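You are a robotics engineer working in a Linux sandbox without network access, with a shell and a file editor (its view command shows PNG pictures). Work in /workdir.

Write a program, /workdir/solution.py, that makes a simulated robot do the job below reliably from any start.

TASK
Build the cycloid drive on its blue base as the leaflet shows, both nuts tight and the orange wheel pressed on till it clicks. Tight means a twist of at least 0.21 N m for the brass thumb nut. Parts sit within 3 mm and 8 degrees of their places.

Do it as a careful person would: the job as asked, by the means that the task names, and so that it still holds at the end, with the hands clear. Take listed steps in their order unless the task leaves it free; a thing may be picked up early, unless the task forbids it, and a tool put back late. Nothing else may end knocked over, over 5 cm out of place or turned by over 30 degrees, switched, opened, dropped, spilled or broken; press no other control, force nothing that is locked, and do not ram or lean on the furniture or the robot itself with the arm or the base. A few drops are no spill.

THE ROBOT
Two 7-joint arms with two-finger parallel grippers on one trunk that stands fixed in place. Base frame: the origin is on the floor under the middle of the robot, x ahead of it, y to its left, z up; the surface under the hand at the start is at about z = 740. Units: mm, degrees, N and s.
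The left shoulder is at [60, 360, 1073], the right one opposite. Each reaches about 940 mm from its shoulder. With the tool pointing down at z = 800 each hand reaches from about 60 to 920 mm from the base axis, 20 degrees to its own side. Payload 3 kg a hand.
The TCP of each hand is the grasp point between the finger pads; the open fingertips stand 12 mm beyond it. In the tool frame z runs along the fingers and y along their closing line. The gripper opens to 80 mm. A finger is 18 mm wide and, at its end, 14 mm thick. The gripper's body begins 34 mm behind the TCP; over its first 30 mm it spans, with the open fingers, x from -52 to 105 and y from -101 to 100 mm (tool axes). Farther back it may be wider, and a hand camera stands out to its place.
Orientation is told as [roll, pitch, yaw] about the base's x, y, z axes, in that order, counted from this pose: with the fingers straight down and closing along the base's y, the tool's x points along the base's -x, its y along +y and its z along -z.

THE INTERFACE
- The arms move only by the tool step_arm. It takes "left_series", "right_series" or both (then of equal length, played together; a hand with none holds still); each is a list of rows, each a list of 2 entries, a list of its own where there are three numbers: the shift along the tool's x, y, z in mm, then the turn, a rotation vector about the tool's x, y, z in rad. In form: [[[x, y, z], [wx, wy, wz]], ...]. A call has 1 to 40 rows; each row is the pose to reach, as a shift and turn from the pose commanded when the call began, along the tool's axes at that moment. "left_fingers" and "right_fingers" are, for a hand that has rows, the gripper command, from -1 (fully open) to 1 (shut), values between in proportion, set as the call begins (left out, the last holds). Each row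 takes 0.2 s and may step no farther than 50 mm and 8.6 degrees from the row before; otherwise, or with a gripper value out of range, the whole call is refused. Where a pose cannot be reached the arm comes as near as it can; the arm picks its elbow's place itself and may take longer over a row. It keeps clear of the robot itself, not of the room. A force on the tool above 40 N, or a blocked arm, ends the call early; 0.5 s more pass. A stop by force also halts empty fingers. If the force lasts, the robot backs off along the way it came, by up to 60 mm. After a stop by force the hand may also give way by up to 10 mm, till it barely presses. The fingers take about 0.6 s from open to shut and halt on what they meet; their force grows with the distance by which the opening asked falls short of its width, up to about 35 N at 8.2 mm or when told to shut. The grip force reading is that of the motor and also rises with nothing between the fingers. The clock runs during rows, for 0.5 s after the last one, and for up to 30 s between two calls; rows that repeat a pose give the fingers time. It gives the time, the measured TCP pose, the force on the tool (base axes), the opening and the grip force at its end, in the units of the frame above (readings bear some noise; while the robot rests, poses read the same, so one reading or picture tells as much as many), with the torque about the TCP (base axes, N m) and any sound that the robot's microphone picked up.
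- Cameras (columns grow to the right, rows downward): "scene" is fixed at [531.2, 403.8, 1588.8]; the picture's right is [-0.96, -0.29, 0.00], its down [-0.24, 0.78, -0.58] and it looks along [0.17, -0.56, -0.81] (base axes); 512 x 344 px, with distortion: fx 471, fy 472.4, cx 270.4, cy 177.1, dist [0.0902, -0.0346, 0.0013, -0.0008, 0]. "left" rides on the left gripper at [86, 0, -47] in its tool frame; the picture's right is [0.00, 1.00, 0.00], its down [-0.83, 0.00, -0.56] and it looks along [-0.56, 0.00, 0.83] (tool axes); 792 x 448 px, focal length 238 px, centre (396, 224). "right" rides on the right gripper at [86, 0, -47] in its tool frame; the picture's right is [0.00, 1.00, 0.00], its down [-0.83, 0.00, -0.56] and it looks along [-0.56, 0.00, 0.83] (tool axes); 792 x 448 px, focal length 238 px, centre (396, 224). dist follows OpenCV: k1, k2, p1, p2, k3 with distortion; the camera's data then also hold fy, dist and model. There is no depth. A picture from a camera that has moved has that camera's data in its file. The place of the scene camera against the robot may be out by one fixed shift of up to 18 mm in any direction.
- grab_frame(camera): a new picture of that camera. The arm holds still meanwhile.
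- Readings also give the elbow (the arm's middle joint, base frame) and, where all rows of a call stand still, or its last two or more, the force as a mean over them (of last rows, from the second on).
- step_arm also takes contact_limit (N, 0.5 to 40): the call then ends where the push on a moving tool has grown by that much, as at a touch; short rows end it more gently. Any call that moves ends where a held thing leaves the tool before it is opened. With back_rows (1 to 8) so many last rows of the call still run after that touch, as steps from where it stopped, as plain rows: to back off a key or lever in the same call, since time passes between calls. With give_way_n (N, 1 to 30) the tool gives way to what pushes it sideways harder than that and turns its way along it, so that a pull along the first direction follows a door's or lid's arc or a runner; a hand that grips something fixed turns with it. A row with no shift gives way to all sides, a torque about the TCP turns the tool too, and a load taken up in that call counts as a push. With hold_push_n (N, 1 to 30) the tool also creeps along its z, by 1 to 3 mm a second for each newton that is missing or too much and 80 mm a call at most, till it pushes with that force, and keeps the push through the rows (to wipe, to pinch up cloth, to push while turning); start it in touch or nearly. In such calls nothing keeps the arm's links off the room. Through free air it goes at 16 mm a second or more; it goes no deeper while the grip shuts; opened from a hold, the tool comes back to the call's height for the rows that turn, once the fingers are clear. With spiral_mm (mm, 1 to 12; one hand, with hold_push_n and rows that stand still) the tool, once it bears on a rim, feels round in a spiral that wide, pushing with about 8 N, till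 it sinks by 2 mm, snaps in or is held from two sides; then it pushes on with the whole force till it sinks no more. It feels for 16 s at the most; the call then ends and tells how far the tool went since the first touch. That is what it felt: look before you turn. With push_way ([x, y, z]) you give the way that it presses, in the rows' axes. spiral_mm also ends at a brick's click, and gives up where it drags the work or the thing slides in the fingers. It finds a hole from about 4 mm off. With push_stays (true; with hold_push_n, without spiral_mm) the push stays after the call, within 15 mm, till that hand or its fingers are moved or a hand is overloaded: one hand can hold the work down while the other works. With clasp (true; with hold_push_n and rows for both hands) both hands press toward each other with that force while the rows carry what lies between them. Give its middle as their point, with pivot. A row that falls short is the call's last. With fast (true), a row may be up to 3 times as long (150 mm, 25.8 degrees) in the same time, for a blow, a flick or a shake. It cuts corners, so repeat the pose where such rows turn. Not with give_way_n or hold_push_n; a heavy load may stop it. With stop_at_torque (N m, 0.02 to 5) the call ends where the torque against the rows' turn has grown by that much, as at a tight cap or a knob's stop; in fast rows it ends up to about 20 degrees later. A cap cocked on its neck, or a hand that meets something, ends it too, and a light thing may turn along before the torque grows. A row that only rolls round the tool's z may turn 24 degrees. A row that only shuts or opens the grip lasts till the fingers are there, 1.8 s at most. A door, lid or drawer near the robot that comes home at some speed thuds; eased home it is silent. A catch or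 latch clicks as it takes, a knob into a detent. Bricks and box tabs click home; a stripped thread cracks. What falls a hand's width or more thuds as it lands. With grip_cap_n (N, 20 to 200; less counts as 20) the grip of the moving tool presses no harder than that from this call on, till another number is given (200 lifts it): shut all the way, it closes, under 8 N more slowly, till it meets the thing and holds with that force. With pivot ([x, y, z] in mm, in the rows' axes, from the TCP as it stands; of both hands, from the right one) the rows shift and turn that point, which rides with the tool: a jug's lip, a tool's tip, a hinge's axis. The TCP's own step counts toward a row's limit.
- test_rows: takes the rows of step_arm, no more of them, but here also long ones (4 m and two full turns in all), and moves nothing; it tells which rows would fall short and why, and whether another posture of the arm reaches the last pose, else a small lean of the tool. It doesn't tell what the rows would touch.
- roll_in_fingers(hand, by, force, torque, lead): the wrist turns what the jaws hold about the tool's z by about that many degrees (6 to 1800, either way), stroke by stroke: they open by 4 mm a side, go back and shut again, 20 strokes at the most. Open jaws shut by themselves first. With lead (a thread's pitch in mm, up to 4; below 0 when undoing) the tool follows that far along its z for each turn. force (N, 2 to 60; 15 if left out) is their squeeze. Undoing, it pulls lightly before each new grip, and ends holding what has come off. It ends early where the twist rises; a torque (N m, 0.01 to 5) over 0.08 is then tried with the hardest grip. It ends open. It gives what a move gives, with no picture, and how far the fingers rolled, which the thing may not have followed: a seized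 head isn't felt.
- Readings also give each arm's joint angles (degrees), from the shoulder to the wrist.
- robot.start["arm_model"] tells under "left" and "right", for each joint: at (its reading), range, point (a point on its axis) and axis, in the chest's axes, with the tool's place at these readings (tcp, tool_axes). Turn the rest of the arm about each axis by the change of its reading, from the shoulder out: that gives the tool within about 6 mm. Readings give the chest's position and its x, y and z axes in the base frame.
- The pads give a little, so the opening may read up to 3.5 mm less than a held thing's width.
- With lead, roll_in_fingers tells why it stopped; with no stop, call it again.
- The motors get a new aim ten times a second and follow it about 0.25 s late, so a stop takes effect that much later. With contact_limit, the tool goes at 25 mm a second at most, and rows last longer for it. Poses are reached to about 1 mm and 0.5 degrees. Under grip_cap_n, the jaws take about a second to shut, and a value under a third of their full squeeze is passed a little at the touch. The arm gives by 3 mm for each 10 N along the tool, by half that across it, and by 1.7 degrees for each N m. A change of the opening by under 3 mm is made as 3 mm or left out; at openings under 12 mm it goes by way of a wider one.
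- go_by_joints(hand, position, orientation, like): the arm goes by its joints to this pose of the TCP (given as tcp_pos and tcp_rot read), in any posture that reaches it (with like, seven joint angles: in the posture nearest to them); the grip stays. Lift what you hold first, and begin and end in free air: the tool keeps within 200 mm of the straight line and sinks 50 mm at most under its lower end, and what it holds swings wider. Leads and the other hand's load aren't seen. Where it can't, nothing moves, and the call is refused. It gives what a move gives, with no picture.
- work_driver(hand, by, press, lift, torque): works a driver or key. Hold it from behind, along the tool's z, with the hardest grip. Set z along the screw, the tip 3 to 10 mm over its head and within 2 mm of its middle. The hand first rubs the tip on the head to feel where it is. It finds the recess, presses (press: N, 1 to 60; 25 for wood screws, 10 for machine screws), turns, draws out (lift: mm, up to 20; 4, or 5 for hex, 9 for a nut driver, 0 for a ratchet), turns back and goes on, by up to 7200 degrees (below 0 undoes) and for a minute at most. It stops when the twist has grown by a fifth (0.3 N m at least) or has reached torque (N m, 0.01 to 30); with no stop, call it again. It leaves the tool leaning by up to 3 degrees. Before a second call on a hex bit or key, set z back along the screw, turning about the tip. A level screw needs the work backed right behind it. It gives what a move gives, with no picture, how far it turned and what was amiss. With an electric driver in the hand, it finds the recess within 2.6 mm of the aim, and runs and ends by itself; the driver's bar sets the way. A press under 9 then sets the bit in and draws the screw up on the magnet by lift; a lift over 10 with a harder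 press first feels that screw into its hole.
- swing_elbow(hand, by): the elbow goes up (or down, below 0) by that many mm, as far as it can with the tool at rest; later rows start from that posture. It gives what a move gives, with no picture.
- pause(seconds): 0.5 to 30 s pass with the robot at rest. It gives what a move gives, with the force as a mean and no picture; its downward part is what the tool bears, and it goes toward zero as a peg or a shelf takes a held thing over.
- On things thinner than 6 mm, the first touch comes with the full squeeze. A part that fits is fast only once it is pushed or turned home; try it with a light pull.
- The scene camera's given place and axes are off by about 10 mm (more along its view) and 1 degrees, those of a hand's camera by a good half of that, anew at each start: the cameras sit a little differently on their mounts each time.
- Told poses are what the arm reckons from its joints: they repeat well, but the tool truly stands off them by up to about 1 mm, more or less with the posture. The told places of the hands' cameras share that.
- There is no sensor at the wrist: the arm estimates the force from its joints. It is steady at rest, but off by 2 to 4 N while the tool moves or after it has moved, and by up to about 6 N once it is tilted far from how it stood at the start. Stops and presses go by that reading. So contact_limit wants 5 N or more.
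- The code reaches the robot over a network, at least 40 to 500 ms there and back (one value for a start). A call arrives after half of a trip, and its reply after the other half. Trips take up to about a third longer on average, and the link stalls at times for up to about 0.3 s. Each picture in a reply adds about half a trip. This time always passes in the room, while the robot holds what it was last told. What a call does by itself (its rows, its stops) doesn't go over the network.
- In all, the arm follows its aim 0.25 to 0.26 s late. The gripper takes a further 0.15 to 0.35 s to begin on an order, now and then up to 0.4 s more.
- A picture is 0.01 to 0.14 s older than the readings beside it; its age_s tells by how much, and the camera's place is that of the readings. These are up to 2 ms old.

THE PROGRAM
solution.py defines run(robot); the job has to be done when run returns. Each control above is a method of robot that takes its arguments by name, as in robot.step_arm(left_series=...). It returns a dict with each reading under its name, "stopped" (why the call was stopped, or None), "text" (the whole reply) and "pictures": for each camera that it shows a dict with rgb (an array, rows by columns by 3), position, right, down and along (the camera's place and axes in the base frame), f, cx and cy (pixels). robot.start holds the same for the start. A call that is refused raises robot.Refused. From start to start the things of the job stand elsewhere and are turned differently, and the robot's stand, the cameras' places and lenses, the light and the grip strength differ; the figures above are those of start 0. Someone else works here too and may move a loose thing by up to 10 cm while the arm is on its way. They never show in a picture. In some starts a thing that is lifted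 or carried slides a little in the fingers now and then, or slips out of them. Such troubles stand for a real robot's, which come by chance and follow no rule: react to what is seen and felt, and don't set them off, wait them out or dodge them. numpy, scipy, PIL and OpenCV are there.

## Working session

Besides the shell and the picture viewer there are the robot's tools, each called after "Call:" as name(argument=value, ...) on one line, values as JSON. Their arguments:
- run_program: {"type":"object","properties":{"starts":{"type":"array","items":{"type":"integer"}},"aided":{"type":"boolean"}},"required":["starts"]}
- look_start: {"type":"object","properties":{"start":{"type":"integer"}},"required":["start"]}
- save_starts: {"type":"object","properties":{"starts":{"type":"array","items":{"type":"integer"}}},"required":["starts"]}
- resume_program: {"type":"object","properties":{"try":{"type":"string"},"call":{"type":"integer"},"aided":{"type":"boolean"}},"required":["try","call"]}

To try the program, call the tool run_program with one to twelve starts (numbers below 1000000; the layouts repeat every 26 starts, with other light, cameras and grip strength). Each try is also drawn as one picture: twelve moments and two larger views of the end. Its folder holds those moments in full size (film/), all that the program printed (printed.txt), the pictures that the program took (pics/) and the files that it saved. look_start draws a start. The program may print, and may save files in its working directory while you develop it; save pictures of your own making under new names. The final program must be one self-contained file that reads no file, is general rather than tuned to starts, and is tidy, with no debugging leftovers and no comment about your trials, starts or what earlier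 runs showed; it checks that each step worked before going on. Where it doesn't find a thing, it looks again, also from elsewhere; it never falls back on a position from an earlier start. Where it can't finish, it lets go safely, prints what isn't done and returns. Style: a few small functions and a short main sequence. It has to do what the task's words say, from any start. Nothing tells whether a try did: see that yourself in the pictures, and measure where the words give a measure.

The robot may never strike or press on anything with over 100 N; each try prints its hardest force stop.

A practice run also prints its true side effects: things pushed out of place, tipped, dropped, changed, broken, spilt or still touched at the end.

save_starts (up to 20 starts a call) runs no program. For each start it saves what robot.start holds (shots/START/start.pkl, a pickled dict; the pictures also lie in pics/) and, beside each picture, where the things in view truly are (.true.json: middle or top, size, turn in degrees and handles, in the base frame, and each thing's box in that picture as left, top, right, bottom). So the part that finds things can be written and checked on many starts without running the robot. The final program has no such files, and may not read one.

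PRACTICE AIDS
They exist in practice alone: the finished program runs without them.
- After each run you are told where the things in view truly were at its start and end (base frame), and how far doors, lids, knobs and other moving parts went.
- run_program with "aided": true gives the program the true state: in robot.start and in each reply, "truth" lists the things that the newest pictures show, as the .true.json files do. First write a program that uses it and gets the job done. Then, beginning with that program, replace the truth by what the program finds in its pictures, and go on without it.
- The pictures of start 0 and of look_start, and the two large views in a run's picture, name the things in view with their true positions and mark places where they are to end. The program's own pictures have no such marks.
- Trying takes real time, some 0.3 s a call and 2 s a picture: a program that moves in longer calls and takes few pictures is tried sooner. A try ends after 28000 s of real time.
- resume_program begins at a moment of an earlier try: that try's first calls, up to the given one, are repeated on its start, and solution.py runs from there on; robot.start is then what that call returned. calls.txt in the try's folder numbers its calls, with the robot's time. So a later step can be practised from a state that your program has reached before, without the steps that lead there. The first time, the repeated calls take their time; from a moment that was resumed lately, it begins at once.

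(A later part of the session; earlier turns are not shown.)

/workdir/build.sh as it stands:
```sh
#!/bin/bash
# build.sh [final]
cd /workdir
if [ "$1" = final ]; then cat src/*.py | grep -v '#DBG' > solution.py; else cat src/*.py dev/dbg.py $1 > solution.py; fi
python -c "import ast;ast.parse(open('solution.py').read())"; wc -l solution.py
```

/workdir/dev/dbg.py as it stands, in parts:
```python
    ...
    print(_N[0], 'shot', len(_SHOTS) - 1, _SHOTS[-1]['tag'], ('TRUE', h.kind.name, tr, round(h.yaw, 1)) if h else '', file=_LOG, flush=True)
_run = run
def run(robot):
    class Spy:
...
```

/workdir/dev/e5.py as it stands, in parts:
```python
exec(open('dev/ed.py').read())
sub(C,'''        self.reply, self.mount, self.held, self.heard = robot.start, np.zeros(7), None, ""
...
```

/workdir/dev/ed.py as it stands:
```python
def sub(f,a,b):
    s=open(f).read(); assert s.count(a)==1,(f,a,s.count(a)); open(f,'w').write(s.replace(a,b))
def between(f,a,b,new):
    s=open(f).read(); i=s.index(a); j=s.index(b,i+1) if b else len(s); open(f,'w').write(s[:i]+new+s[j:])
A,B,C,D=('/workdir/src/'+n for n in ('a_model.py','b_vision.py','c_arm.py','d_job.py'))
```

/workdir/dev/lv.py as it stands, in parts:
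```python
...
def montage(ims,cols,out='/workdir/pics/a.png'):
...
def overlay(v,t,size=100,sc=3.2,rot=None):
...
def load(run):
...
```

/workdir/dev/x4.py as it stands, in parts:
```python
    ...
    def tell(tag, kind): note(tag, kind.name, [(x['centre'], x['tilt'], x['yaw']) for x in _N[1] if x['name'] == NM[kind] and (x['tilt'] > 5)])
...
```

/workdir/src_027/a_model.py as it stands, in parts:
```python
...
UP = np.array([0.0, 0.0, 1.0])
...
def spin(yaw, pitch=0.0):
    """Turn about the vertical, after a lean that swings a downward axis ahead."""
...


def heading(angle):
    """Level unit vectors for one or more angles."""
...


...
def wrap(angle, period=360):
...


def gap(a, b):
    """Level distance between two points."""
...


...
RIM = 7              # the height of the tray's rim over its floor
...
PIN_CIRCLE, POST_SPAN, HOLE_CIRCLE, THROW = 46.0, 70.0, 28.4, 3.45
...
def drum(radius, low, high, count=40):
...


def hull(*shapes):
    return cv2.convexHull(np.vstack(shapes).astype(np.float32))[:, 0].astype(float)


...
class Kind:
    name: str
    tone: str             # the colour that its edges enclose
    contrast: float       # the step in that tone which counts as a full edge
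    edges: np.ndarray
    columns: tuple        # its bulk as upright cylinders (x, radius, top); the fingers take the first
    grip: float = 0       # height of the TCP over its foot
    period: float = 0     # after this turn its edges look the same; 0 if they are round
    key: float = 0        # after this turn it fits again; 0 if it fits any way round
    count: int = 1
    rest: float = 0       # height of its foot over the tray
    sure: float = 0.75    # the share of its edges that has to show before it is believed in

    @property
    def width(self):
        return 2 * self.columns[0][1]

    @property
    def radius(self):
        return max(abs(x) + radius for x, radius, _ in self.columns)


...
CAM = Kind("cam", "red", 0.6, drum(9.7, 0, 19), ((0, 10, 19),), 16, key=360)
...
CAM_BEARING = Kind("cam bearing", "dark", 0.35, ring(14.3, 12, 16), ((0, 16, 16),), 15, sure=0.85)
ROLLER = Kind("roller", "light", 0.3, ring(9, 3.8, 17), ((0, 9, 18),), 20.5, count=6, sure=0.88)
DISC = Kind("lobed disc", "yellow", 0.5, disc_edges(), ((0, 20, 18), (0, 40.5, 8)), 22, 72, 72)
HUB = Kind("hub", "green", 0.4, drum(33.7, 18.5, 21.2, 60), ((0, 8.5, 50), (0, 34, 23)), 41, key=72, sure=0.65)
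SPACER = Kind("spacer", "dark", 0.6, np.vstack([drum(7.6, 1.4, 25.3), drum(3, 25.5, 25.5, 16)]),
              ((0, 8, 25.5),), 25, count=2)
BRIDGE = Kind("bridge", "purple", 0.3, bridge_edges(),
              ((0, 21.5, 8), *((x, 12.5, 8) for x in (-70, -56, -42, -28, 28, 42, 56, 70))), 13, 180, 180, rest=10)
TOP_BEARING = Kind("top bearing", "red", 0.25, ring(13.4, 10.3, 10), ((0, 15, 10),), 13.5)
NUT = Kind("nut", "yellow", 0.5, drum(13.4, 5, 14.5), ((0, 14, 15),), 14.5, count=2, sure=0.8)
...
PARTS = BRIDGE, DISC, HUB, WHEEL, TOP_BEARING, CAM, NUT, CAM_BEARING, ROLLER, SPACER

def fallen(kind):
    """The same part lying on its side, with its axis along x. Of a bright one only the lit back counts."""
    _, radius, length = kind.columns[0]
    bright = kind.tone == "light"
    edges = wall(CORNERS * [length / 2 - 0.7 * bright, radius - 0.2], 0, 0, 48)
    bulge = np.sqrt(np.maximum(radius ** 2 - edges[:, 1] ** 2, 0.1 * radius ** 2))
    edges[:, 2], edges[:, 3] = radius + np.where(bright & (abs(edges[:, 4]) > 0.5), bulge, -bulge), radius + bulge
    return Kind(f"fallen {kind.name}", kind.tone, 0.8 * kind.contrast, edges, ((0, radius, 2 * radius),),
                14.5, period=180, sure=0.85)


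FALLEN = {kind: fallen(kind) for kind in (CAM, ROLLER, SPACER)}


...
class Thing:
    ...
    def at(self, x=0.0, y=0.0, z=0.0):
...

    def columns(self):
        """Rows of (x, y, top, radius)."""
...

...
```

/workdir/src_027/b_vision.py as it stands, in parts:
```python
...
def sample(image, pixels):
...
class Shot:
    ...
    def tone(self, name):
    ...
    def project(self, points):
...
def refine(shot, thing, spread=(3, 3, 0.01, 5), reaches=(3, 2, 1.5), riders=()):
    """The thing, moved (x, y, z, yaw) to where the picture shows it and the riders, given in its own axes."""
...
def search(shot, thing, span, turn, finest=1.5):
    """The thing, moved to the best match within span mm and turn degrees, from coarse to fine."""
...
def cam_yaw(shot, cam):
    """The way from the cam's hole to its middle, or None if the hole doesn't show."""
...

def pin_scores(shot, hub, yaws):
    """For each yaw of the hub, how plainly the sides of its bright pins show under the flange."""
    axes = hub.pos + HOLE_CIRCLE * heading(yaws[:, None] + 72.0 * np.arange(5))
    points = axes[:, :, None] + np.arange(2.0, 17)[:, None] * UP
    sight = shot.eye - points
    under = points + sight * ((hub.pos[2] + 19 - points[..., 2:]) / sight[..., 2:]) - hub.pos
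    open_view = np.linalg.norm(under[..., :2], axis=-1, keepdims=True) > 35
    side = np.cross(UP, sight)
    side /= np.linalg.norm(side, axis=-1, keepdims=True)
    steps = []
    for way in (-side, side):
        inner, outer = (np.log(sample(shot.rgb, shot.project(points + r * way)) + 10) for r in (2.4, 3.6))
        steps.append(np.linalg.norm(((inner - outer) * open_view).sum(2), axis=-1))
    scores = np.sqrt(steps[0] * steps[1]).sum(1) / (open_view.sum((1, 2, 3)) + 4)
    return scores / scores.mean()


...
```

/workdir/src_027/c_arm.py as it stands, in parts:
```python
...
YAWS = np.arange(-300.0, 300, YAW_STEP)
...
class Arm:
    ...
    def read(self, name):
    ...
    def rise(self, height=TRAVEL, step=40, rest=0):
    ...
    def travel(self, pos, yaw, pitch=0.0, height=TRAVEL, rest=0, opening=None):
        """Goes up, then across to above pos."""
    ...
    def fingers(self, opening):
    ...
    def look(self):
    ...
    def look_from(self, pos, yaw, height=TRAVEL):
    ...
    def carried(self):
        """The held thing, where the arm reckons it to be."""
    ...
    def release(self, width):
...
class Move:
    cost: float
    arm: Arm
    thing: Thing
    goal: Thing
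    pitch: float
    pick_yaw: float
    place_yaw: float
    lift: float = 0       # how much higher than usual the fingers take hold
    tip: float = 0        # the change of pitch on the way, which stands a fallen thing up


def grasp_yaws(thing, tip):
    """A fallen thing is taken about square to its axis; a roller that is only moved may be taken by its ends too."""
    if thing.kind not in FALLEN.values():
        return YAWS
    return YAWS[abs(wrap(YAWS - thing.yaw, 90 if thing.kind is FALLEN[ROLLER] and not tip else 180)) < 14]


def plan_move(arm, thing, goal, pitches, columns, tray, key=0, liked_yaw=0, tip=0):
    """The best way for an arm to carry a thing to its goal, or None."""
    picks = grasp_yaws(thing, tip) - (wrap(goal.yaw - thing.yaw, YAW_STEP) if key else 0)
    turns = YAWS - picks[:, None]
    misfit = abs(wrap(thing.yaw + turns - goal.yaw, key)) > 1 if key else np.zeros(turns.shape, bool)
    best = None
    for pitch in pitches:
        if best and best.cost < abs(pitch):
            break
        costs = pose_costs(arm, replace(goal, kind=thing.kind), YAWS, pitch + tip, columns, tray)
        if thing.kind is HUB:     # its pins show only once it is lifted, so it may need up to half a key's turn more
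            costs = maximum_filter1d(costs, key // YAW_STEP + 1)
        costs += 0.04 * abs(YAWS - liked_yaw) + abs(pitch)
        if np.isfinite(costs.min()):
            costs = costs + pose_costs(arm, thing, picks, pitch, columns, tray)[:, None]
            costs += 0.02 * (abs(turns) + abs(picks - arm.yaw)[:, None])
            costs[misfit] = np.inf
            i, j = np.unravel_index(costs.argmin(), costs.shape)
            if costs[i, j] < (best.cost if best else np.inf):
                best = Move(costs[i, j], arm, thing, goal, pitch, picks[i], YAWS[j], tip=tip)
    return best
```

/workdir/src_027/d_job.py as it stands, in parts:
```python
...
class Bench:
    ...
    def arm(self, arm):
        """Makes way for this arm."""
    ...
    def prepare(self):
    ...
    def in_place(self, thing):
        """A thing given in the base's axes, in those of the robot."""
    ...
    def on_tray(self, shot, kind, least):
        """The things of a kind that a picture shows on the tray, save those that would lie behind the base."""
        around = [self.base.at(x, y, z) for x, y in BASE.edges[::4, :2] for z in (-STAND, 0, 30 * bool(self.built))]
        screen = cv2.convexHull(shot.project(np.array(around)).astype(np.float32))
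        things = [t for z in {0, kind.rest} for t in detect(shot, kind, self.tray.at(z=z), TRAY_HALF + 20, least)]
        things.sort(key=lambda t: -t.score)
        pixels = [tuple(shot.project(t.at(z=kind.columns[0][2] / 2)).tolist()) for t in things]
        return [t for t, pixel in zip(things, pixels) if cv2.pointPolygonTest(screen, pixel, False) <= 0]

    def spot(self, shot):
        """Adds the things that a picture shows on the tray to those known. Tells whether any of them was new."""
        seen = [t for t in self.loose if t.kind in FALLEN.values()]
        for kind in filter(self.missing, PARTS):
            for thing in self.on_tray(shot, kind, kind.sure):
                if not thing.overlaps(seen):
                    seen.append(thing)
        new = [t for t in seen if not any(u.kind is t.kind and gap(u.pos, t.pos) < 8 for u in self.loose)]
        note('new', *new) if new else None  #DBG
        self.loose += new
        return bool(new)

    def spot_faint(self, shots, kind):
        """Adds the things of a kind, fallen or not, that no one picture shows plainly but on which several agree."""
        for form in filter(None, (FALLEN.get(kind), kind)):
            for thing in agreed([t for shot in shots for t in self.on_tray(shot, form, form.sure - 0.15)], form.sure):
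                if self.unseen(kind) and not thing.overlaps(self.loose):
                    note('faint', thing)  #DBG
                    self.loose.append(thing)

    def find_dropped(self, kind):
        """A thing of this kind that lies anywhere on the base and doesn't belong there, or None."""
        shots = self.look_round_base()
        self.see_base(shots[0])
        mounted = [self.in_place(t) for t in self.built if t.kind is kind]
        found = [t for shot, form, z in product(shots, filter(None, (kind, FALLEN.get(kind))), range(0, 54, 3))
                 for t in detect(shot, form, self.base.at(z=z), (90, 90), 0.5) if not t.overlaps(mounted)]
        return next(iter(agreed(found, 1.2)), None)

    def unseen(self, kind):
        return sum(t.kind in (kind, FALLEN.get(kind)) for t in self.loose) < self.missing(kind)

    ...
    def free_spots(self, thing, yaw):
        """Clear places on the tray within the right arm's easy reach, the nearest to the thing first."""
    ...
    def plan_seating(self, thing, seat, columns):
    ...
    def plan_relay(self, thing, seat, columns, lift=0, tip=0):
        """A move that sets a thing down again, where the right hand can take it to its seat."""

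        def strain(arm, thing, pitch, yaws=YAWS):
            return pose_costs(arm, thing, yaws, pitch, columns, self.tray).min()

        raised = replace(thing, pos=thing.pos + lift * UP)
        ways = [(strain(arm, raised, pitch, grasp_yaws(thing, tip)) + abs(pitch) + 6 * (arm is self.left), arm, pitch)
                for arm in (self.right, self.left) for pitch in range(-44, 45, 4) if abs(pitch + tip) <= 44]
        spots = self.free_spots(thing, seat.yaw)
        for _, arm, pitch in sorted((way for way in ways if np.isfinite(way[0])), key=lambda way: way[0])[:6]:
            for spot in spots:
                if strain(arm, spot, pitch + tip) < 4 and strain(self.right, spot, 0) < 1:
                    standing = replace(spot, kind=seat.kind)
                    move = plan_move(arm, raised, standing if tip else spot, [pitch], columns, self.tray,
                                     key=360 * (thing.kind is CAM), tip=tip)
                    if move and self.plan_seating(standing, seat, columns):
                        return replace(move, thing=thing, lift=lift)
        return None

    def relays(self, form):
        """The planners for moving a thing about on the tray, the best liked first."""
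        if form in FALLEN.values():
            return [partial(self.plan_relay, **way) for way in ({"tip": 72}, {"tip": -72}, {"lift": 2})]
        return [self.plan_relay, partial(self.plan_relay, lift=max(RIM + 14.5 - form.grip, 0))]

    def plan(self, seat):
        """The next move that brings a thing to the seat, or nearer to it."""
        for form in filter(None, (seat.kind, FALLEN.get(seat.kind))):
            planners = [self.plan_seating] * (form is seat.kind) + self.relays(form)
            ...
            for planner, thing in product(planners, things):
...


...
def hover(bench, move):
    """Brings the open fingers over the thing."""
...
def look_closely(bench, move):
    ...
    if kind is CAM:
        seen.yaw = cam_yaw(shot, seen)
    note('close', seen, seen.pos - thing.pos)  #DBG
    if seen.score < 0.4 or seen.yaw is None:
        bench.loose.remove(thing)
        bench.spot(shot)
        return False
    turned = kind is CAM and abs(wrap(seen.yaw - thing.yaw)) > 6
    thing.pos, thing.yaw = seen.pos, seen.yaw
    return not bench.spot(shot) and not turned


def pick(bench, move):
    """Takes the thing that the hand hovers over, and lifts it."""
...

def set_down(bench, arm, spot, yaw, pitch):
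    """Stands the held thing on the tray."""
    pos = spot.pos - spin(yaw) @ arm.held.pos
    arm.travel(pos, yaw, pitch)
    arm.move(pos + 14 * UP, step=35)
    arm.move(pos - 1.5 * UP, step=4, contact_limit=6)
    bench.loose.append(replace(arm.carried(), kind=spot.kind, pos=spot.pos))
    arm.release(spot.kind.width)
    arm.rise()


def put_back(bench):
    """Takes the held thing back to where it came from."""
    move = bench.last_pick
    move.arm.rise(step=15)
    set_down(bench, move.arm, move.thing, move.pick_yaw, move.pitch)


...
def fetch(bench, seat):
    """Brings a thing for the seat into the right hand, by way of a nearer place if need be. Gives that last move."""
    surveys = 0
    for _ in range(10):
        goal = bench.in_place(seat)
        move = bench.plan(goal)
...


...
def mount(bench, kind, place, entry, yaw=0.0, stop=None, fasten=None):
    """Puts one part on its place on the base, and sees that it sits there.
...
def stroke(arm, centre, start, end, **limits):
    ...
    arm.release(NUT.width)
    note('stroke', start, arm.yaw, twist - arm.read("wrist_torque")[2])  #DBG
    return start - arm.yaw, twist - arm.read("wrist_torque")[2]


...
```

View /workdir/pics/a.png

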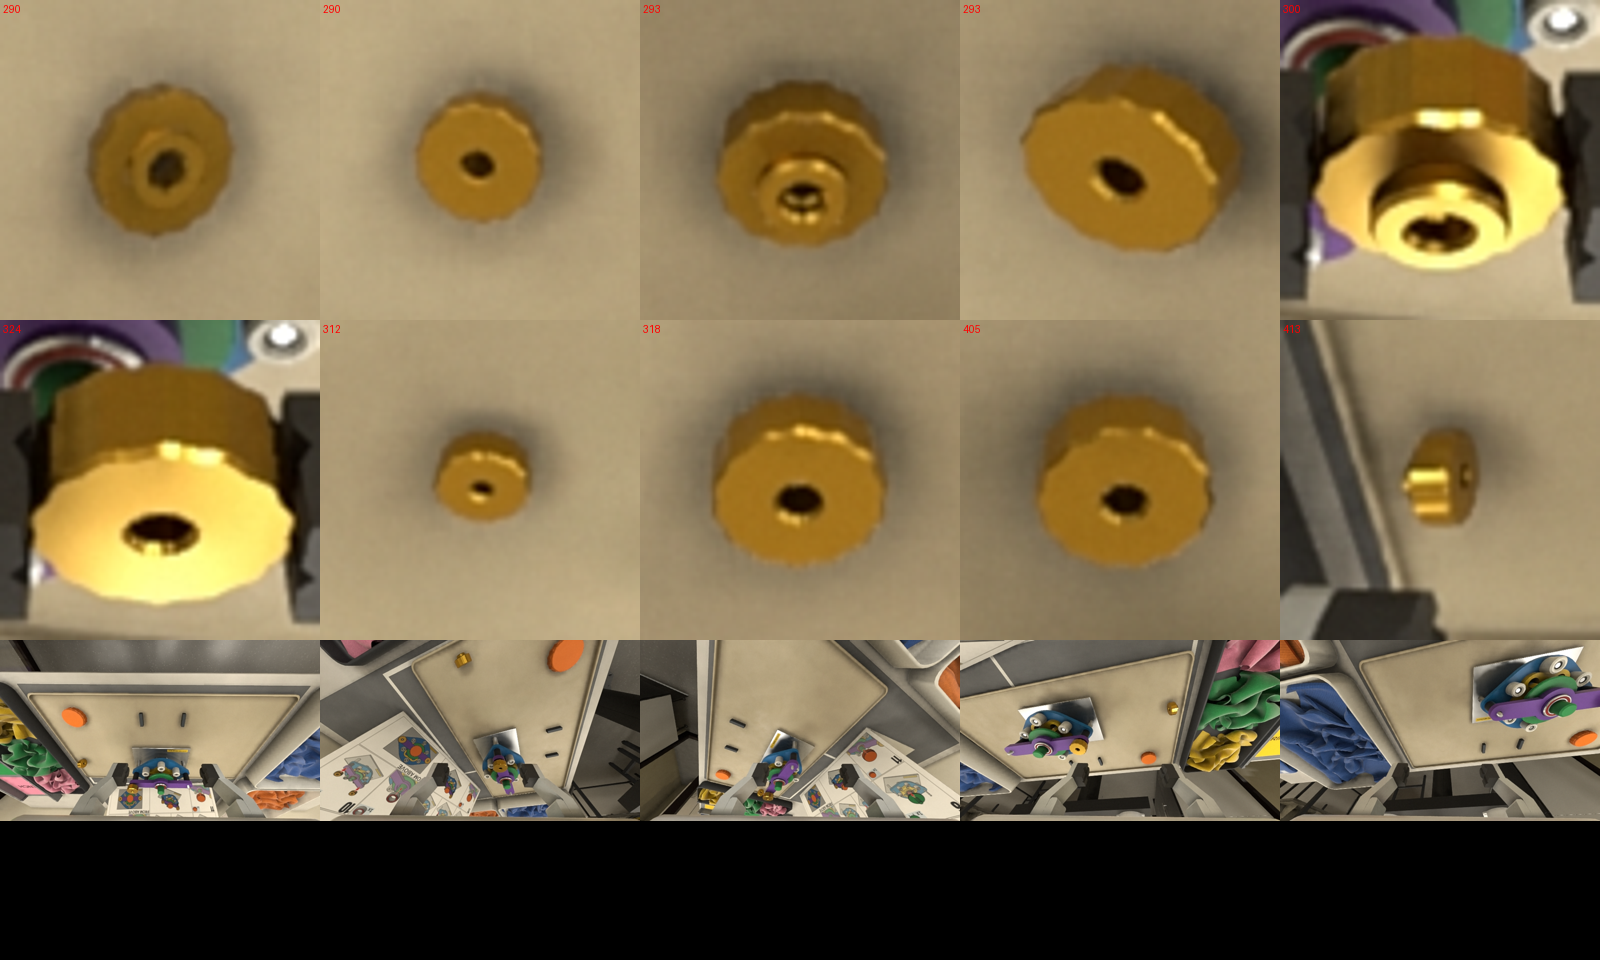

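```bash
cd /workdir && python - <<'E'
exec(open('dev/ed.py').read())
sub(A,'''def fallen(kind):
    """The same part lying on its side, with its axis along x. Of a bright one only the lit back counts."""
    _, radius, length = kind.columns[0]
''','''def fallen(kind, length):
    """The same part lying on its side, with its top toward -x. Of a bright one only the lit back counts."""
    radius = kind.radius
''')
sub(A,'''FALLEN = {kind: fallen(kind) for kind in (CAM, ROLLER, SPACER)}
''','''FALLEN = {kind: fallen(kind, length) for kind, length in ((CAM, 19), (ROLLER, 18), (SPACER, 25.5), (NUT, 9.5))}
UPTURNED = Kind("upturned nut", NUT.tone, NUT.contrast, drum(13.4, 0.5, 10), ((0, 14, 10.5),), 14.5)


def forms(kind):
    """The ways in which a part may lie. Tipping it over turns each of them into the one before."""
    return [form for form in (kind, FALLEN.get(kind), UPTURNED if kind is NUT else None) if form]
''')
sub(B,'''def pin_scores(''','''def nut_lie(shot, nut):
    """The nut as it lies: upright, upturned or on its edge. Its outline and the place of its dark hole tell."""

    def merit(thing):
        if thing.kind is FALLEN[NUT]:
            return thing.score + 0.1
        rings = thing.at(z=15) + np.reshape([2, 5], (2, 1, 1)) * heading(np.arange(0.0, 360, 15))
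        inside, around = np.median(sample(shot.tone("dark"), shot.project(rings)), axis=1)
        return thing.score + 0.5 * np.tanh(inside - around)

    lies = [refine(shot, search(shot, replace(nut, kind=form), 9, 90)) for form in forms(NUT)]
    note('lie', *[(t, merit(t)) for t in lies])  #DBG
    return max(lies, key=merit)


def pin_scores(''')
E
cat > dev/t46.py <<'E'
exec(open('/workdir/dev/lv.py').read())
import sys
R=[]
def note(tag,*a): R.append([(round(t.score,2),round(m,2)) for t,m in a])
for run in sorted(sum((glob.glob(f'runs/{p}_*/log.txt') for p in ('017','022','024','025','026')),[])):
    run=run.split('/')[1]; L=load(run)
    for i,t,l in [x for x in ((i,l.split(),l) for i,l in [(None,'')]) if 0]: pass
    i=None
    for l in open(f'runs/{run}/log.txt'):
        w=l.split()
        if len(w)>2 and w[1]=='shot': i=int(w[2])
        elif l.startswith('# close <nut'):
            m=re.search(r'\[([^\]]*)\] (\S+) s(\S+)>',l)
            if float(m[3])<0.4: continue
            s=L[i]; t=Thing(NUT,np.array(m[1].split(),float)); r=nut_lie(s,t)
            e=s.eye-t.pos; R[-1]+=[run,i,r.kind.name,round(np.degrees(np.arctan2(e[2]-10,np.hypot(*e[:2]))))]
R.sort(key=lambda r:r[0][1]-max(r[1][1],r[2][1]))
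print(len(R))
for r in R[:14]+R[len(R)//2:][:2]+R[-1:]: print(r)
E
python dev/t46.py 2>&1 | sed 's/np.float64//g;s/np.float32//g'
```

```text
74
[((0.66), (0.63)), ((0.5), (0.6)), ((0.66), (0.67)), '025_start86', 65, 'upturned nut', 47]
[((0.59), (1.04)), ((0.59), (0.69)), ((0.62), (0.67)), '025_start78', 99, 'nut', 62]
[((0.77), (1.25)), ((0.42), (0.52)), ((0.55), (0.9)), '017_start2', 62, 'nut', 55]
[((0.87), (1.29)), ((0.63), (0.73)), ((0.93), (0.93)), '024_start52', 60, 'nut', 53]
[((0.74), (1.2)), ((0.42), (0.52)), ((0.6), (0.84)), '017_start21', 61, 'nut', 53]
[((0.93), (1.34)), ((0.66), (0.76)), ((0.94), (0.96)), '022_start29', 60, 'nut', 53]
[((0.9), (1.27)), ((0.58), (0.68)), ((0.88), (0.87)), '026_start82', 129, 'nut', 53]
[((0.91), (1.32)), ((0.67), (0.77)), ((0.93), (0.92)), '022_start29', 57, 'nut', 53]
[((0.87), (1.3)), ((0.68), (0.78)), ((0.89), (0.89)), '024_start52', 57, 'nut', 53]
[((0.89), (1.32)), ((0.65), (0.75)), ((0.91), (0.91)), '024_start75', 58, 'nut', 53]
[((0.92), (1.31)), ((0.61), (0.71)), ((0.89), (0.89)), '024_start75', 61, 'nut', 53]
[((0.92), (1.36)), ((0.67), (0.77)), ((0.92), (0.94)), '022_start40', 67, 'nut', 52]
[((0.9), (1.34)), ((0.65), (0.75)), ((0.92), (0.92)), '024_start62', 61, 'nut', 53]
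[((0.88), (1.31)), ((0.66), (0.76)), ((0.88), (0.87)), '024_start62', 58, 'nut', 53]
[((0.93), (1.36)), ((0.56), (0.66)), ((0.74), (0.75)), '024_start54', 61, 'nut', 53]
[((0.91), (1.36)), ((0.6), (0.7)), ((0.74), (0.74)), '017_start20', 56, 'nut', 52]
[((0.94), (1.38)), ((0.45), (0.55)), ((0.56), (0.56)), '022_start33', 62, 'nut', 45]
```

```bash
cd /workdir && grep -n -A14 "DROP nut" runs/025_start86/log.txt | cut -c1-200 | head -50; cat > dev/t47.py <<'E'
exec(open('/workdir/dev/lv.py').read())
ims=[]
def note(tag,*a):
    for t,m in a: ims.append(overlay(s,t,70))
for run,k in (('025_start86',65),('025_start78',99),('017_start2',62)):
    L=load(run); i=None
    for l in open(f'runs/{run}/log.txt'):
        w=l.split()
        if len(w)>2 and w[1]=='shot': i=int(w[2])
        elif l.startswith('# close <nut') and i==k:
            m=re.search(r'\[([^\]]*)\] (\S+) s(\S+)>',l); s=L[i]; print(l,[x for x in s.truth or [] if 'nut' in x['name']]); nut_lie(s,Thing(NUT,np.array(m[1].split(),float)))
montage(ims,3)
E
python dev/t47.py | cut -c1-700
```

```text
500:# DROP nut travel [-4.81  2.32 57.19]
501-347 653.6 r move 1 {'fingers': 0.0} [784.6, -205.2, 902.0] [0.2, -0.1, 96.4] F [-0.1, 0.0, -0.4] Tz 0.17 o 40.0 0.1 ['heard: thud']
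502-349 shot 62 move 
503-# LIES [([-65.0, 21.0, -74.0], 16)]
504-350 657.5 r release 1 {'fingers': 0.1} [784.6, -205.2, 902.0] [0.2, -0.1, 96.4] F [-0.1, 0.0, -0.2] Tz 0.18 o 36.1 0.1 
505-# MOUNT nut [ 0.  70.  33.5]
506-# plan None
507-351 660.1 r move 8 {'fast': 1, 'fingers': -1.0} [682.1, -436.4, 902.0] [-0.1, -0.2, 0.0] F [0.0, 0.2, -0.6] Tz 0.11 o 79.6 0.0 
508-352 shot 63 look_from 
509-# new <wheel [ 635.53 -480.83  746.01] 0.0 s0.95>
510-353 663.7 r move 9 {'fast': 1, 'fingers': -1.0} [680.3, -116.3, 902.8] [0.0, 0.2, -0.1] F [-0.7, 0.2, -0.2] Tz 0.17 o 79.6 0.1 
511-354 shot 64 look_from 
512-# new <nut [ 724.13 -186.14  746.01] 0.0 s0.88>
513-# plan right <nut [ 724.13 -186.14  746.01] 0.0 s0.88> [ 789.43 -206.93  835.42] 8 -12.00 100.00 10.48 0 0
514-355 666.6 r move 2 {'fast': 1, 'fingers': 0.05} [724.1, -186.2, 902.3] [0.2, -8.1, -12.0] F [-0.4, -0.2, -1.2] Tz 0.11 o 37.6 0.0 
# close <nut [ 725.76 -186.13  746.01] 0.0 s0.66> [ 1.63  0.01 -0.  ]
 [{'name': 'brass thumb nut', 'centre': [790.0, -346.0, 837.0], 'size': [28.0, 27.0, 15.0], 'yaw': -85.0, 'tilt': 0, 'foot_top_z': [829.0, 844.0]}, {'name': 'brass thumb nut', 'centre': [724.0, -186.0, 755.0], 'size': [28.0, 27.0, 15.0], 'yaw': -100.0, 'tilt': 16, 'foot_top_z': [743.0, 767.0]}]
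# close <nut [755.36 -38.47 746.03] 0.0 s0.59> [-7.91 -7.7  -0.  ]
 [{'name': 'brass thumb nut', 'centre': [789.0, -198.0, 837.0], 'size': [28.0, 27.0, 15.0], 'yaw': -88.0, 'tilt': 0, 'foot_top_z': [829.0, 844.0]}, {'name': 'brass thumb nut', 'centre': [757.0, -43.0, 761.0], 'size': [28.0, 27.0, 15.0], 'yaw': -125.0, 'tilt': 0, 'foot_top_z': [754.0, 769.0]}]
# close <nut [670.32 -50.68 745.75] 0.0 s0.77> [ 0.81 -0.6  -0.  ]
 [{'name': 'brass thumb nut', 'centre': [791.0, -246.0, 837.0], 'size': [28.0, 27.0, 15.0], 'yaw': -73.0, 'tilt': 0, 'foot_top_z': [829.0, 844.0]}, {'name': 'brass thumb nut', 'centre': [670.0, -50.0, 753.0], 'size': [28.0, 27.0, 15.0], 'yaw': 180.0, 'tilt': 0, 'foot_top_z': [746.0, 761.0]}]
```

View /workdir/pics/a.png

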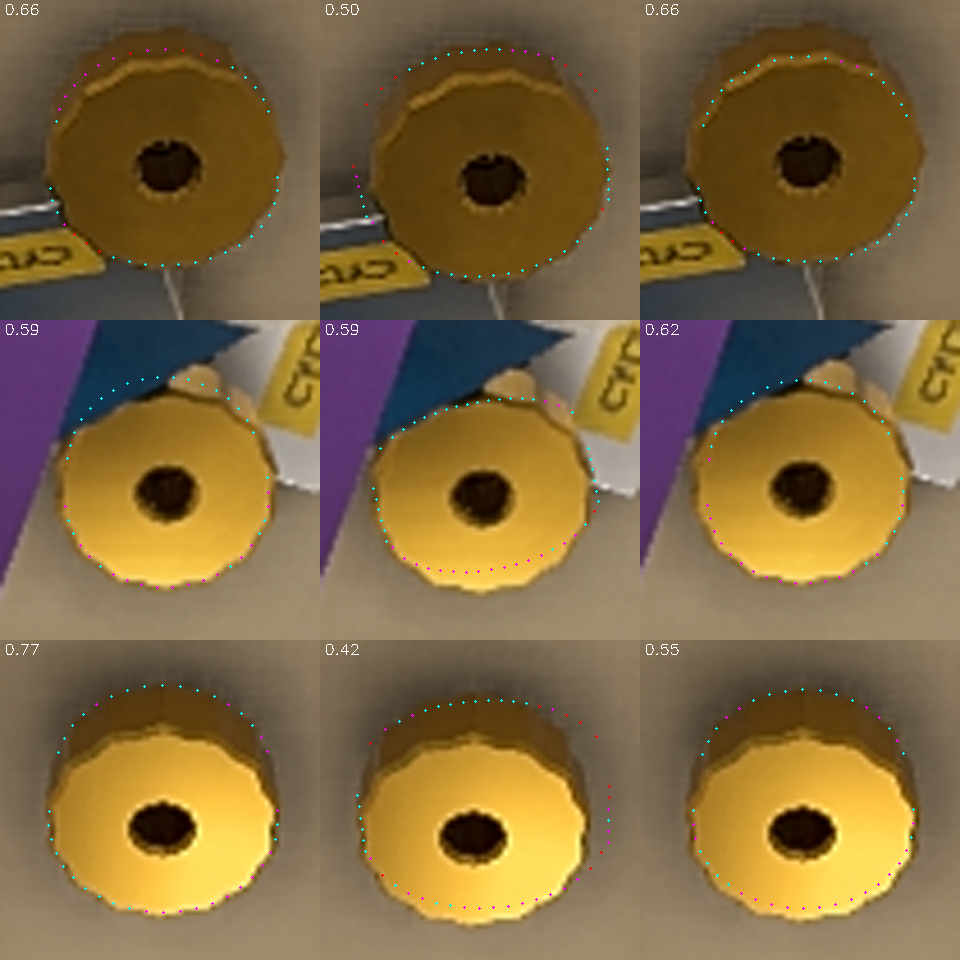

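```bash
cd /workdir && python - <<'E'
exec(open('dev/ed.py').read())
sub(A,'((0, 14, 10.5),), 14.5)','((0, 14, 10.5), (0, 7, 15)), 14.5)')
between(B,'def nut_lie(','def pin_scores(','''def nut_lie(shot, nut):
    """The nut as it lies: upright, upturned or on its edge. Its outline and the place of its dark hole tell."""

    def merit(thing):
        hole, rot = thing.at(z=15), spin(0)
        if thing.kind is FALLEN[NUT]:
            collar_shows = (shot.eye - thing.pos) @ heading(thing.yaw) > 0
            hole, rot = thing.at(10 if collar_shows else -5, 0, 13.7), spin(thing.yaw, 90)
        rings = hole + np.reshape([2, 5], (2, 1, 1)) * heading(np.arange(0.0, 360, 15)) @ rot.T
        inside, around = np.median(sample(shot.tone("dark"), shot.project(rings)), axis=1)
        believed = thing.kind is nut.kind and abs(wrap(thing.yaw - nut.yaw)) < 90
        return thing.score + 0.5 * np.tanh(inside - around) + 0.12 * believed

    lies = [refine(shot, search(shot, replace(nut, kind=form), 9, 90)) for form in forms(NUT)]
    lies.append(replace(lies[1], yaw=lies[1].yaw + 180))
    note('lie', *[(t, merit(t)) for t in lies])  #DBG
    return max(lies, key=merit)


''')
between(C,'def grasp_yaws(','def plan_move(','''def grasp_yaws(thing, tip):
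    """The yaws at which a thing may be taken: a fallen one about square to its axis.

    A nut is tipped so that its top comes up; a roller that is only moved may be taken by its ends too.
    """
    if thing.kind not in FALLEN.values():
        return YAWS
    nut, roller = thing.kind is FALLEN[NUT], thing.kind is FALLEN[ROLLER]
    period = 360 if nut and tip else 90 if roller and not tip else 180
    return YAWS[abs(wrap(YAWS - thing.yaw - 180 * (tip > 0), period)) < (7 if nut else 14)]


''')
sub(C,"the change of pitch on the way, which stands a fallen thing up","the change of pitch on the way, which tips the thing over")
sub(D,"seen = [t for t in self.loose if t.kind in FALLEN.values()]","seen = [t for t in self.loose if t.kind not in PARTS]")
sub(D,"for form in filter(None, (FALLEN.get(kind), kind)):","for form in reversed(forms(kind)[:2]):")
sub(D,"product(shots, filter(None, (kind, FALLEN.get(kind))), range(0, 54, 3))","product(shots, forms(kind)[:2], range(0, 54, 3))")
sub(D,"t.kind in (kind, FALLEN.get(kind)) for","t.kind in forms(kind) for")
sub(D,"for form in filter(None, (seat.kind, FALLEN.get(seat.kind))):","for form in forms(seat.kind):")
sub(D,'''        spots = self.free_spots(thing, seat.yaw)
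''','''        spots, lies = self.free_spots(thing, seat.yaw), forms(seat.kind)
        result = lies[lies.index(thing.kind) - bool(tip)]
''')
sub(D,'''                    standing = replace(spot, kind=seat.kind)
                    move = plan_move(arm, raised, standing if tip else spot, [pitch], columns, self.tray,
                                     key=360 * (thing.kind is CAM), tip=tip)
                    if move and self.plan_seating(standing, seat, columns):
''','''                    move = plan_move(arm, raised, replace(spot, kind=result), [pitch], columns, self.tray,
                                     key=360 * (thing.kind is CAM), tip=tip)
                    if move and self.plan_seating(replace(spot, kind=seat.kind), seat, columns):
''')
sub(D,'''        if form in FALLEN.values():
            return [partial(self.plan_relay, **way) for way in ({"tip": 72}, {"tip": -72}, {"lift": 2})]
        return [self.plan_relay, partial(self.plan_relay, lift=max(RIM + 14.5 - form.grip, 0))]
''','''        if form in PARTS:
            ways = {}, {"lift": max(RIM + 14.5 - form.grip, 0)}
        else:
            ways = {"tip": 72}, {"tip": -72}, {"lift": max(form.middle - 7, 2)}
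        return [partial(self.plan_relay, **way) for way in ways]
''')
sub(A,'''    @property
    def radius(self):''','''    @property
    def middle(self):
        return self.columns[0][2] / 2

    @property
    def radius(self):''')
sub(D,"t.at(z=kind.columns[0][2] / 2)","t.at(z=kind.middle)")
sub(D,'''        seen.yaw = cam_yaw(shot, seen)
''','''        seen.yaw = cam_yaw(shot, seen)
    if kind in forms(NUT):
        seen = nut_lie(shot, seen)
''')
sub(D,'''    turned = kind is CAM and abs(wrap(seen.yaw - thing.yaw)) > 6
    thing.pos, thing.yaw = seen.pos, seen.yaw
    return not bench.spot(shot) and not turned
''','''    turned = kind in (CAM, FALLEN[NUT]) and abs(wrap(seen.yaw - thing.yaw)) > 6
    thing.kind, thing.pos, thing.yaw = seen.kind, seen.pos, seen.yaw
    return not bench.spot(shot) and not turned and seen.kind is kind
''')
between(D,'def set_down(','def put_back(','''def set_down(bench, arm, spot, yaw, pitch):
    """Stands the held thing on the tray. A great change of pitch tips it over, about the TCP."""
    pos, tip = spot.pos - spin(yaw) @ arm.held.pos, pitch - arm.pitch
    arm.travel(pos, yaw, pitch)
    arm.move(pos + 14 * UP, step=35)
    arm.move(pos - 1.5 * UP, step=4, contact_limit=6)
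    thing = replace(arm.carried(), kind=spot.kind, pos=spot.pos)
    if abs(tip) > 45:
        thing.yaw = yaw + 180 * (tip > 0)
        thing.pos = spot.pos + (arm.held.pos[2] + arm.held.kind.middle) * heading(thing.yaw)
    bench.loose.append(thing)
    arm.release(spot.kind.width)
    arm.rise()


''')
sub(D,"    for _ in range(10):\n        goal = bench.in_place(seat)","    for _ in range(16):\n        goal = bench.in_place(seat)")
sub(D,'''    note('stroke', start, arm.yaw, twist - arm.read("wrist_torque")[2])  #DBG
''','''    note('stroke', start, arm.yaw, twist - arm.read("wrist_torque")[2])  #DBG
    note_truth(arm) if 'stop_at_torque' not in limits else None  #DBG
''')
s=open('dev/dbg.py').read()
s=s.replace("_run = run\n","""def note_truth(arm):
    if 'truth' not in arm.robot.start: return
    r = arm.reply; arm.look()
    note('TRUTH', [(x['name'][:8], x['centre'][:2], x['yaw']) for x in _N[1] or [] if 'bearing bridge' in x['name'] or 'nut' in x['name'] and gap(x['centre'], arm.pos) < 15])
_run = run
""")
open('dev/dbg.py','w').write(s)
E
python dev/t46.py 2>&1 | sed 's/np.float64//g;s/np.float32//g' | head -6; ls runs/027_start110/pics | grep png | sed 's/_right.png//' | sort -n | tr '\n' ' ' | tail -c 300; echo; for r in 024_start56 024_start67 024_start71 024_start70; do grep -m1 -o "<bridge[^>]*>" runs/$r/log.txt; grep -m1 "# kit" runs/$r/log.txt; done; cat shots/6/*.true.json shots/6/pics/*.true.json 2>/dev/null | tr -d ' \n' | grep -o '"bearingbridge"[^}]*}' | head -2
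```

```text
74
[((0.66), (0.75)), ((0.5), (0.51)), ((0.66), (0.67)), ((0.5), (0.43)), '025_start86', 65, 'nut', 47]
[((0.77), (1.37)), ((0.42), (0.4)), ((0.55), (0.9)), ((0.42), (0.39)), '017_start2', 62, 'nut', 55]
[((0.87), (1.41)), ((0.63), (0.64)), ((0.93), (0.93)), ((0.63), (0.61)), '024_start52', 60, 'nut', 53]
[((0.74), (1.32)), ((0.42), (0.4)), ((0.6), (0.84)), ((0.42), (0.38)), '017_start21', 61, 'nut', 53]
[((0.59), (1.16)), ((0.59), (0.57)), ((0.62), (0.67)), ((0.59), (0.59)), '025_start78', 99, 'nut', 62]
06 008 011 013 016 018 022 030 040 043 051 058 061 069 075 079 086 093 097 111 119 127 132_left.png 134_left.png 137_left.png 153 159 166 171_left.png 186 192 200 206_left.png 220 226 234 237 244 249 253 258 261 267 270 276 284 287 293 299 302 308 314 317 323 328 332 338 416 419 425 510 513 519 527 
<bridge [ 639.35 -174.98  755.32] -89.9 s0.96>
# kit <base [ 789.61 -175.53  795.31] 0.1 s0.87> <tray [ 735.38 -175.48  745.32] 0.2 s0.77>
<bridge [639.89 -75.54 756.02] -89.9 s0.96>
# kit <base [790.04 -75.33 796.02] -0.0 s0.90> <tray [736.25 -75.71 746.02] -0.2 s0.83>
<bridge [ 639.52 -274.8   756.43] -89.7 s0.95>
# kit <base [ 789.71 -274.89  796.42] 0.4 s0.88> <tray [ 735.73 -274.67  746.43] 0.3 s0.86>
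<bridge [ 640.02 -125.79  756.05] -90.1 s0.91>
# kit <base [ 790.33 -125.18  796.04] -0.0 s0.89> <tray [ 736.21 -125.81  746.05] 0.1 s0.82>
"bearingbridge","centre":[640.0,-175.0,760.0],"size":[163.0,43.0,8.0],"yaw":-90.0,"tilt":0,"foot_top_z":[756.0,764.0],"box":[127,140,229,167]}
"bearingbridge","centre":[640.0,-175.0,760.0],"size":[163.0,43.0,8.0],"yaw":-90.0,"tilt":0,"foot_top_z":[756.0,764.0],"box":[439,147,555,179]}
```

```bash
cd /workdir && cat > dev/x6.py <<'E'


# ---- nut trials from a resumed state
PLAYS = ['edge', 'drop', 'edge', 'drop', 'drop']
def nuts_true(tag):
    note(tag, [(x['centre'], x['tilt'], x['yaw']) for x in _N[1] or [] if 'nut' in x['name']])
def build(bench):
    T = lambda k, p, yaw=0.0: Thing(k, np.array(p, float), yaw)
    bench.built = [T(CAM, (3.45, 0, 0)), T(CAM_BEARING, (3.45, 0, 0))] + [T(ROLLER, 46 * heading(a)) for a in (0, 60, -60, 120, -120, 180)] + [T(DISC, (3.45, 0, 0)), T(HUB, (0, 0, 2)), T(SPACER, (0, 70, 0)), T(SPACER, (0, -70, 0)), T(BRIDGE, (0, 0, 25.5), 90), T(TOP_BEARING, (0, 0, 28.5))]
    bench.right.parked = False
    bench.prepare(); arm = bench.right
    bench.rests = Thing(BRIDGE, bench.base.at(-150, 0, -48), 90)
    rng = np.random.default_rng(int(abs(bench.base.pos[0] * 1000)))
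    mount(bench, NUT, (0, -POST_SPAN, 33.5), entry=43, stop=39.5, fasten=screw_down)
    seat = T(NUT, (0, POST_SPAN, 39.5))
    for play in PLAYS:
        note('PLAY', play)
        try:
            move = fetch(bench, seat); arm.look(); nuts_true('HELD')
            if play == 'edge':
                put_back(bench); thing = bench.loose[-1]
                move = bench.plan_relay(thing, bench.in_place(seat), bench.columns(thing), tip=rng.choice([72, -72]))
                if move:
                    hover(bench, move); pick(bench, move); set_down(bench, move.arm, move.goal, move.place_yaw, move.pitch + move.tip)
                    move.arm.look()
            else:
                p = bench.tray.at(rng.uniform(-110, 60), rng.choice([-1, 1]) * rng.uniform(130, 230))
                arm.travel(p, rng.uniform(-30, 90), rng.uniform(-30, 40)); arm.held = None; arm.fingers(45); arm.robot.pause(seconds=2); _N[0] += 1
                arm.look_from(p, 0)
            nuts_true('LIES')
        except Slipped as why: note('SLIPPED', why); arm.release(28); arm.rise()
        bench.loose = []
    mount(bench, NUT, (0, POST_SPAN, 33.5), entry=43, stop=39.5, fasten=screw_down)
E
./build.sh dev/x6.py; sed -n 326,330p runs/027_start110/calls.txt
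```

```text
1291 solution.py
326 534.9 s step_arm
327 536.0 s step_arm
328 538.0 s step_arm
329 539.8 s step_arm
330 540.7 s step_arm
```

Call:
resume_program(try="027_start110", call=328, aided=true)

```text
start 110: the program ran to its end; ended at 563 s after 13 calls; force stops 0; side effects: none; picture: runs/028_start110/film.png
truly, at the start (base frame, mm): ring roller middle [845.0, 65.0, 755.0], turned -90.0 degrees; ring roller middle [845.0, 13.0, 755.0], turned -90.0 degrees; ring roller middle [845.0, -39.0, 755.0], turned -90.0 degrees; ring roller middle [793.0, 65.0, 755.0], turned -90.0 degrees; ring roller middle [793.0, 13.0, 755.0], turned -90.0 degrees; ring roller middle [793.0, -39.0, 755.0], turned -90.0 degrees; bridge spacer middle [735.0, 65.0, 759.0], turned -90.0 degrees; bridge spacer middle [735.0, 13.0, 759.0], turned -90.0 degrees; eccentric cam middle [735.0, -39.0, 755.0], turned -90.0 degrees; cam bearing middle [635.0, 60.0, 754.0], turned 180.0 degrees; lobed disc middle [743.0, -318.0, 755.0], turned 91.0 degrees; output hub middle [708.0, -424.0, 771.0], turned 90.0 degrees; bearing bridge middle [640.0, -175.0, 760.0], turned -90.0 degrees; top bearing middle [646.0, -334.0, 751.0], turned 97.0 degrees; brass thumb nut middle [630.0, 0.0, 753.0], turned 180.0 degrees; brass thumb nut middle [670.0, -50.0, 753.0], turned 180.0 degrees
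truly, at the end (base frame, mm): ring roller middle [706.0, -198.0, 805.0], turned -89.0 degrees; ring roller middle [712.0, -244.0, 805.0], turned -76.0 degrees; ring roller middle [754.0, -262.0, 805.0], turned 142.0 degrees; ring roller middle [742.0, -170.0, 805.0], turned 49.0 degrees; ring roller middle [785.0, -188.0, 805.0], turned -41.0 degrees; ring roller middle [791.0, -234.0, 805.0], turned -149.0 degrees; bridge spacer middle [721.0, -280.0, 809.0], turned -109.0 degrees; bridge spacer middle [776.0, -152.0, 809.0], turned -31.0 degrees; eccentric cam middle [752.0, -217.0, 805.0], turned -111.0 degrees; cam bearing middle [752.0, -217.0, 804.0], turned 88.0 degrees; lobed disc middle [754.0, -217.0, 805.0], turned 102.0 degrees; output hub middle [749.0, -216.0, 823.0], turned 31.0 degrees; bearing bridge middle [749.0, -216.0, 825.0], turned -113.0 degrees; top bearing middle [749.0, -216.0, 829.0], turned 50.0 degrees; brass thumb nut middle [721.0, -281.0, 837.0], turned -76.0 degrees; brass thumb nut middle [670.0, -50.0, 753.0], turned 180.0 degrees
Stopped: the tray is not to be seen. Not done: wheel, nut.
```

```bash
cd /workdir && grep grab runs/027_start110/calls.txt | awk '{printf "%s ",$1}'; echo; python - <<'E'
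from PIL import Image, ImageDraw
import glob
fs=sorted(glob.glob('runs/027_start110/pics/*.png'),key=lambda f:int(f.split('/')[-1].split('_')[0]))[3:]
print([f.split('/')[-1][:-4] for f in fs])
M=Image.new('RGB',(1584,896))
for i,f in enumerate(fs[:16]):
    im=Image.open(f).convert('RGB').resize((396,224)); ImageDraw.Draw(im).text((3,3),f.split('/')[-1],fill=(255,0,0)); M.paste(im,(i%4*396,i//4*224))
M.save('pics/a.png')
E
grep -H "^# base" runs/0{17,22,24,25,26}_*/log.txt | python -c "
import sys,re
for l in sys.stdin:
    d=[float(x) for x in re.findall(r'\[([^\]]*)\]',l)[-1].split()]
    if abs(d[0])+abs(d[1])>6: print(l.strip())"
```

```text
3 5 7 9 11 13 15 18 24 32 35 41 46 49 55 60 63 69 75 78 90 96 103 107 109 112 125 131 137 141 154 160 167 172 185 191 198 201 207 212 215 220 223 228 231 237 244 247 253 258 261 267 272 275 281 286 289 295 368 371 377 458 461 467 474 
['003_right', '006_right', '008_right', '011_right', '013_right', '016_right', '018_right', '022_right', '030_right', '040_right', '043_right', '051_right', '058_right', '061_right', '069_right', '075_right', '079_right', '086_right', '093_right', '097_right', '111_right', '119_right', '127_right', '132_left', '134_left', '137_left', '153_right', '159_right', '166_right', '171_left', '186_right', '192_right', '200_right', '206_left', '220_right', '226_right', '234_right', '237_right', '244_right', '249_right', '253_right', '258_right', '261_right', '267_right', '270_right', '276_right', '284_right', '287_right', '293_right', '299_right', '302_right', '308_right', '314_right', '317_right', '323_right', '328_right', '332_right', '338_right', '416_right', '419_right', '425_right', '510_right', '513_right', '519_right', '527_right']
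runs/024_start69/log.txt:# base <base [ 789.02 -171.32  795.83] -1.0 s0.59> [-1.9   4.83 -0.3 ]
runs/026_start82/log.txt:# base <base [ 789.16 -182.49  796.21] -0.5 s0.59> [-0.63 -7.31  0.25]
```

View /workdir/pics/a.png

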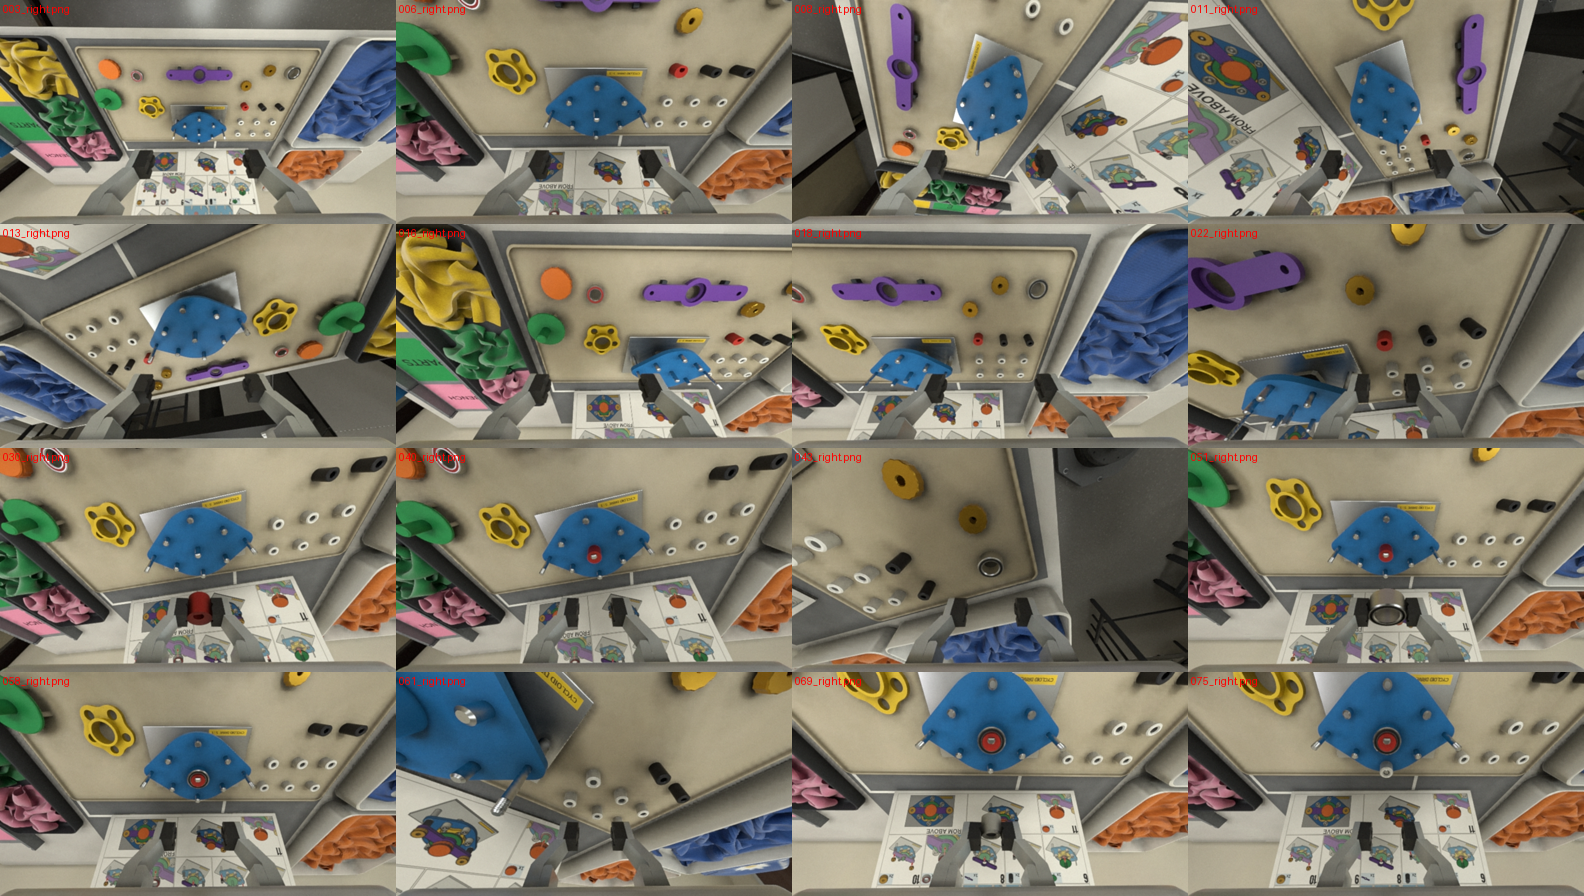

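```bash
cd /workdir && head -4 runs/028_start110/log.txt | cut -c1-220
```

```text
1 538.9 l travel 1 {'fast': 1} [500.5, 429.5, 992.4] [-0.3, 0.0, -0.2] F [0.2, -0.1, 0.9] Tz 0.03 o 26.8 0.1 
2 540.0 r rise 2  [790.5, -246.5, 901.2] [-0.2, -0.2, 82.5] F [-3.6, -1.8, -11.6] Tz 0.1 o 27.3 23.6 
3 542.3 r travel 8 {'fast': 1, 'fingers': -1.0} [640.3, -179.6, 1002.0] [-0.1, 0.0, -0.3] F [-0.8, -1.3, -2.0] Tz 0.1 o 80.1 0.0 
4 shot 0 look_from 
```

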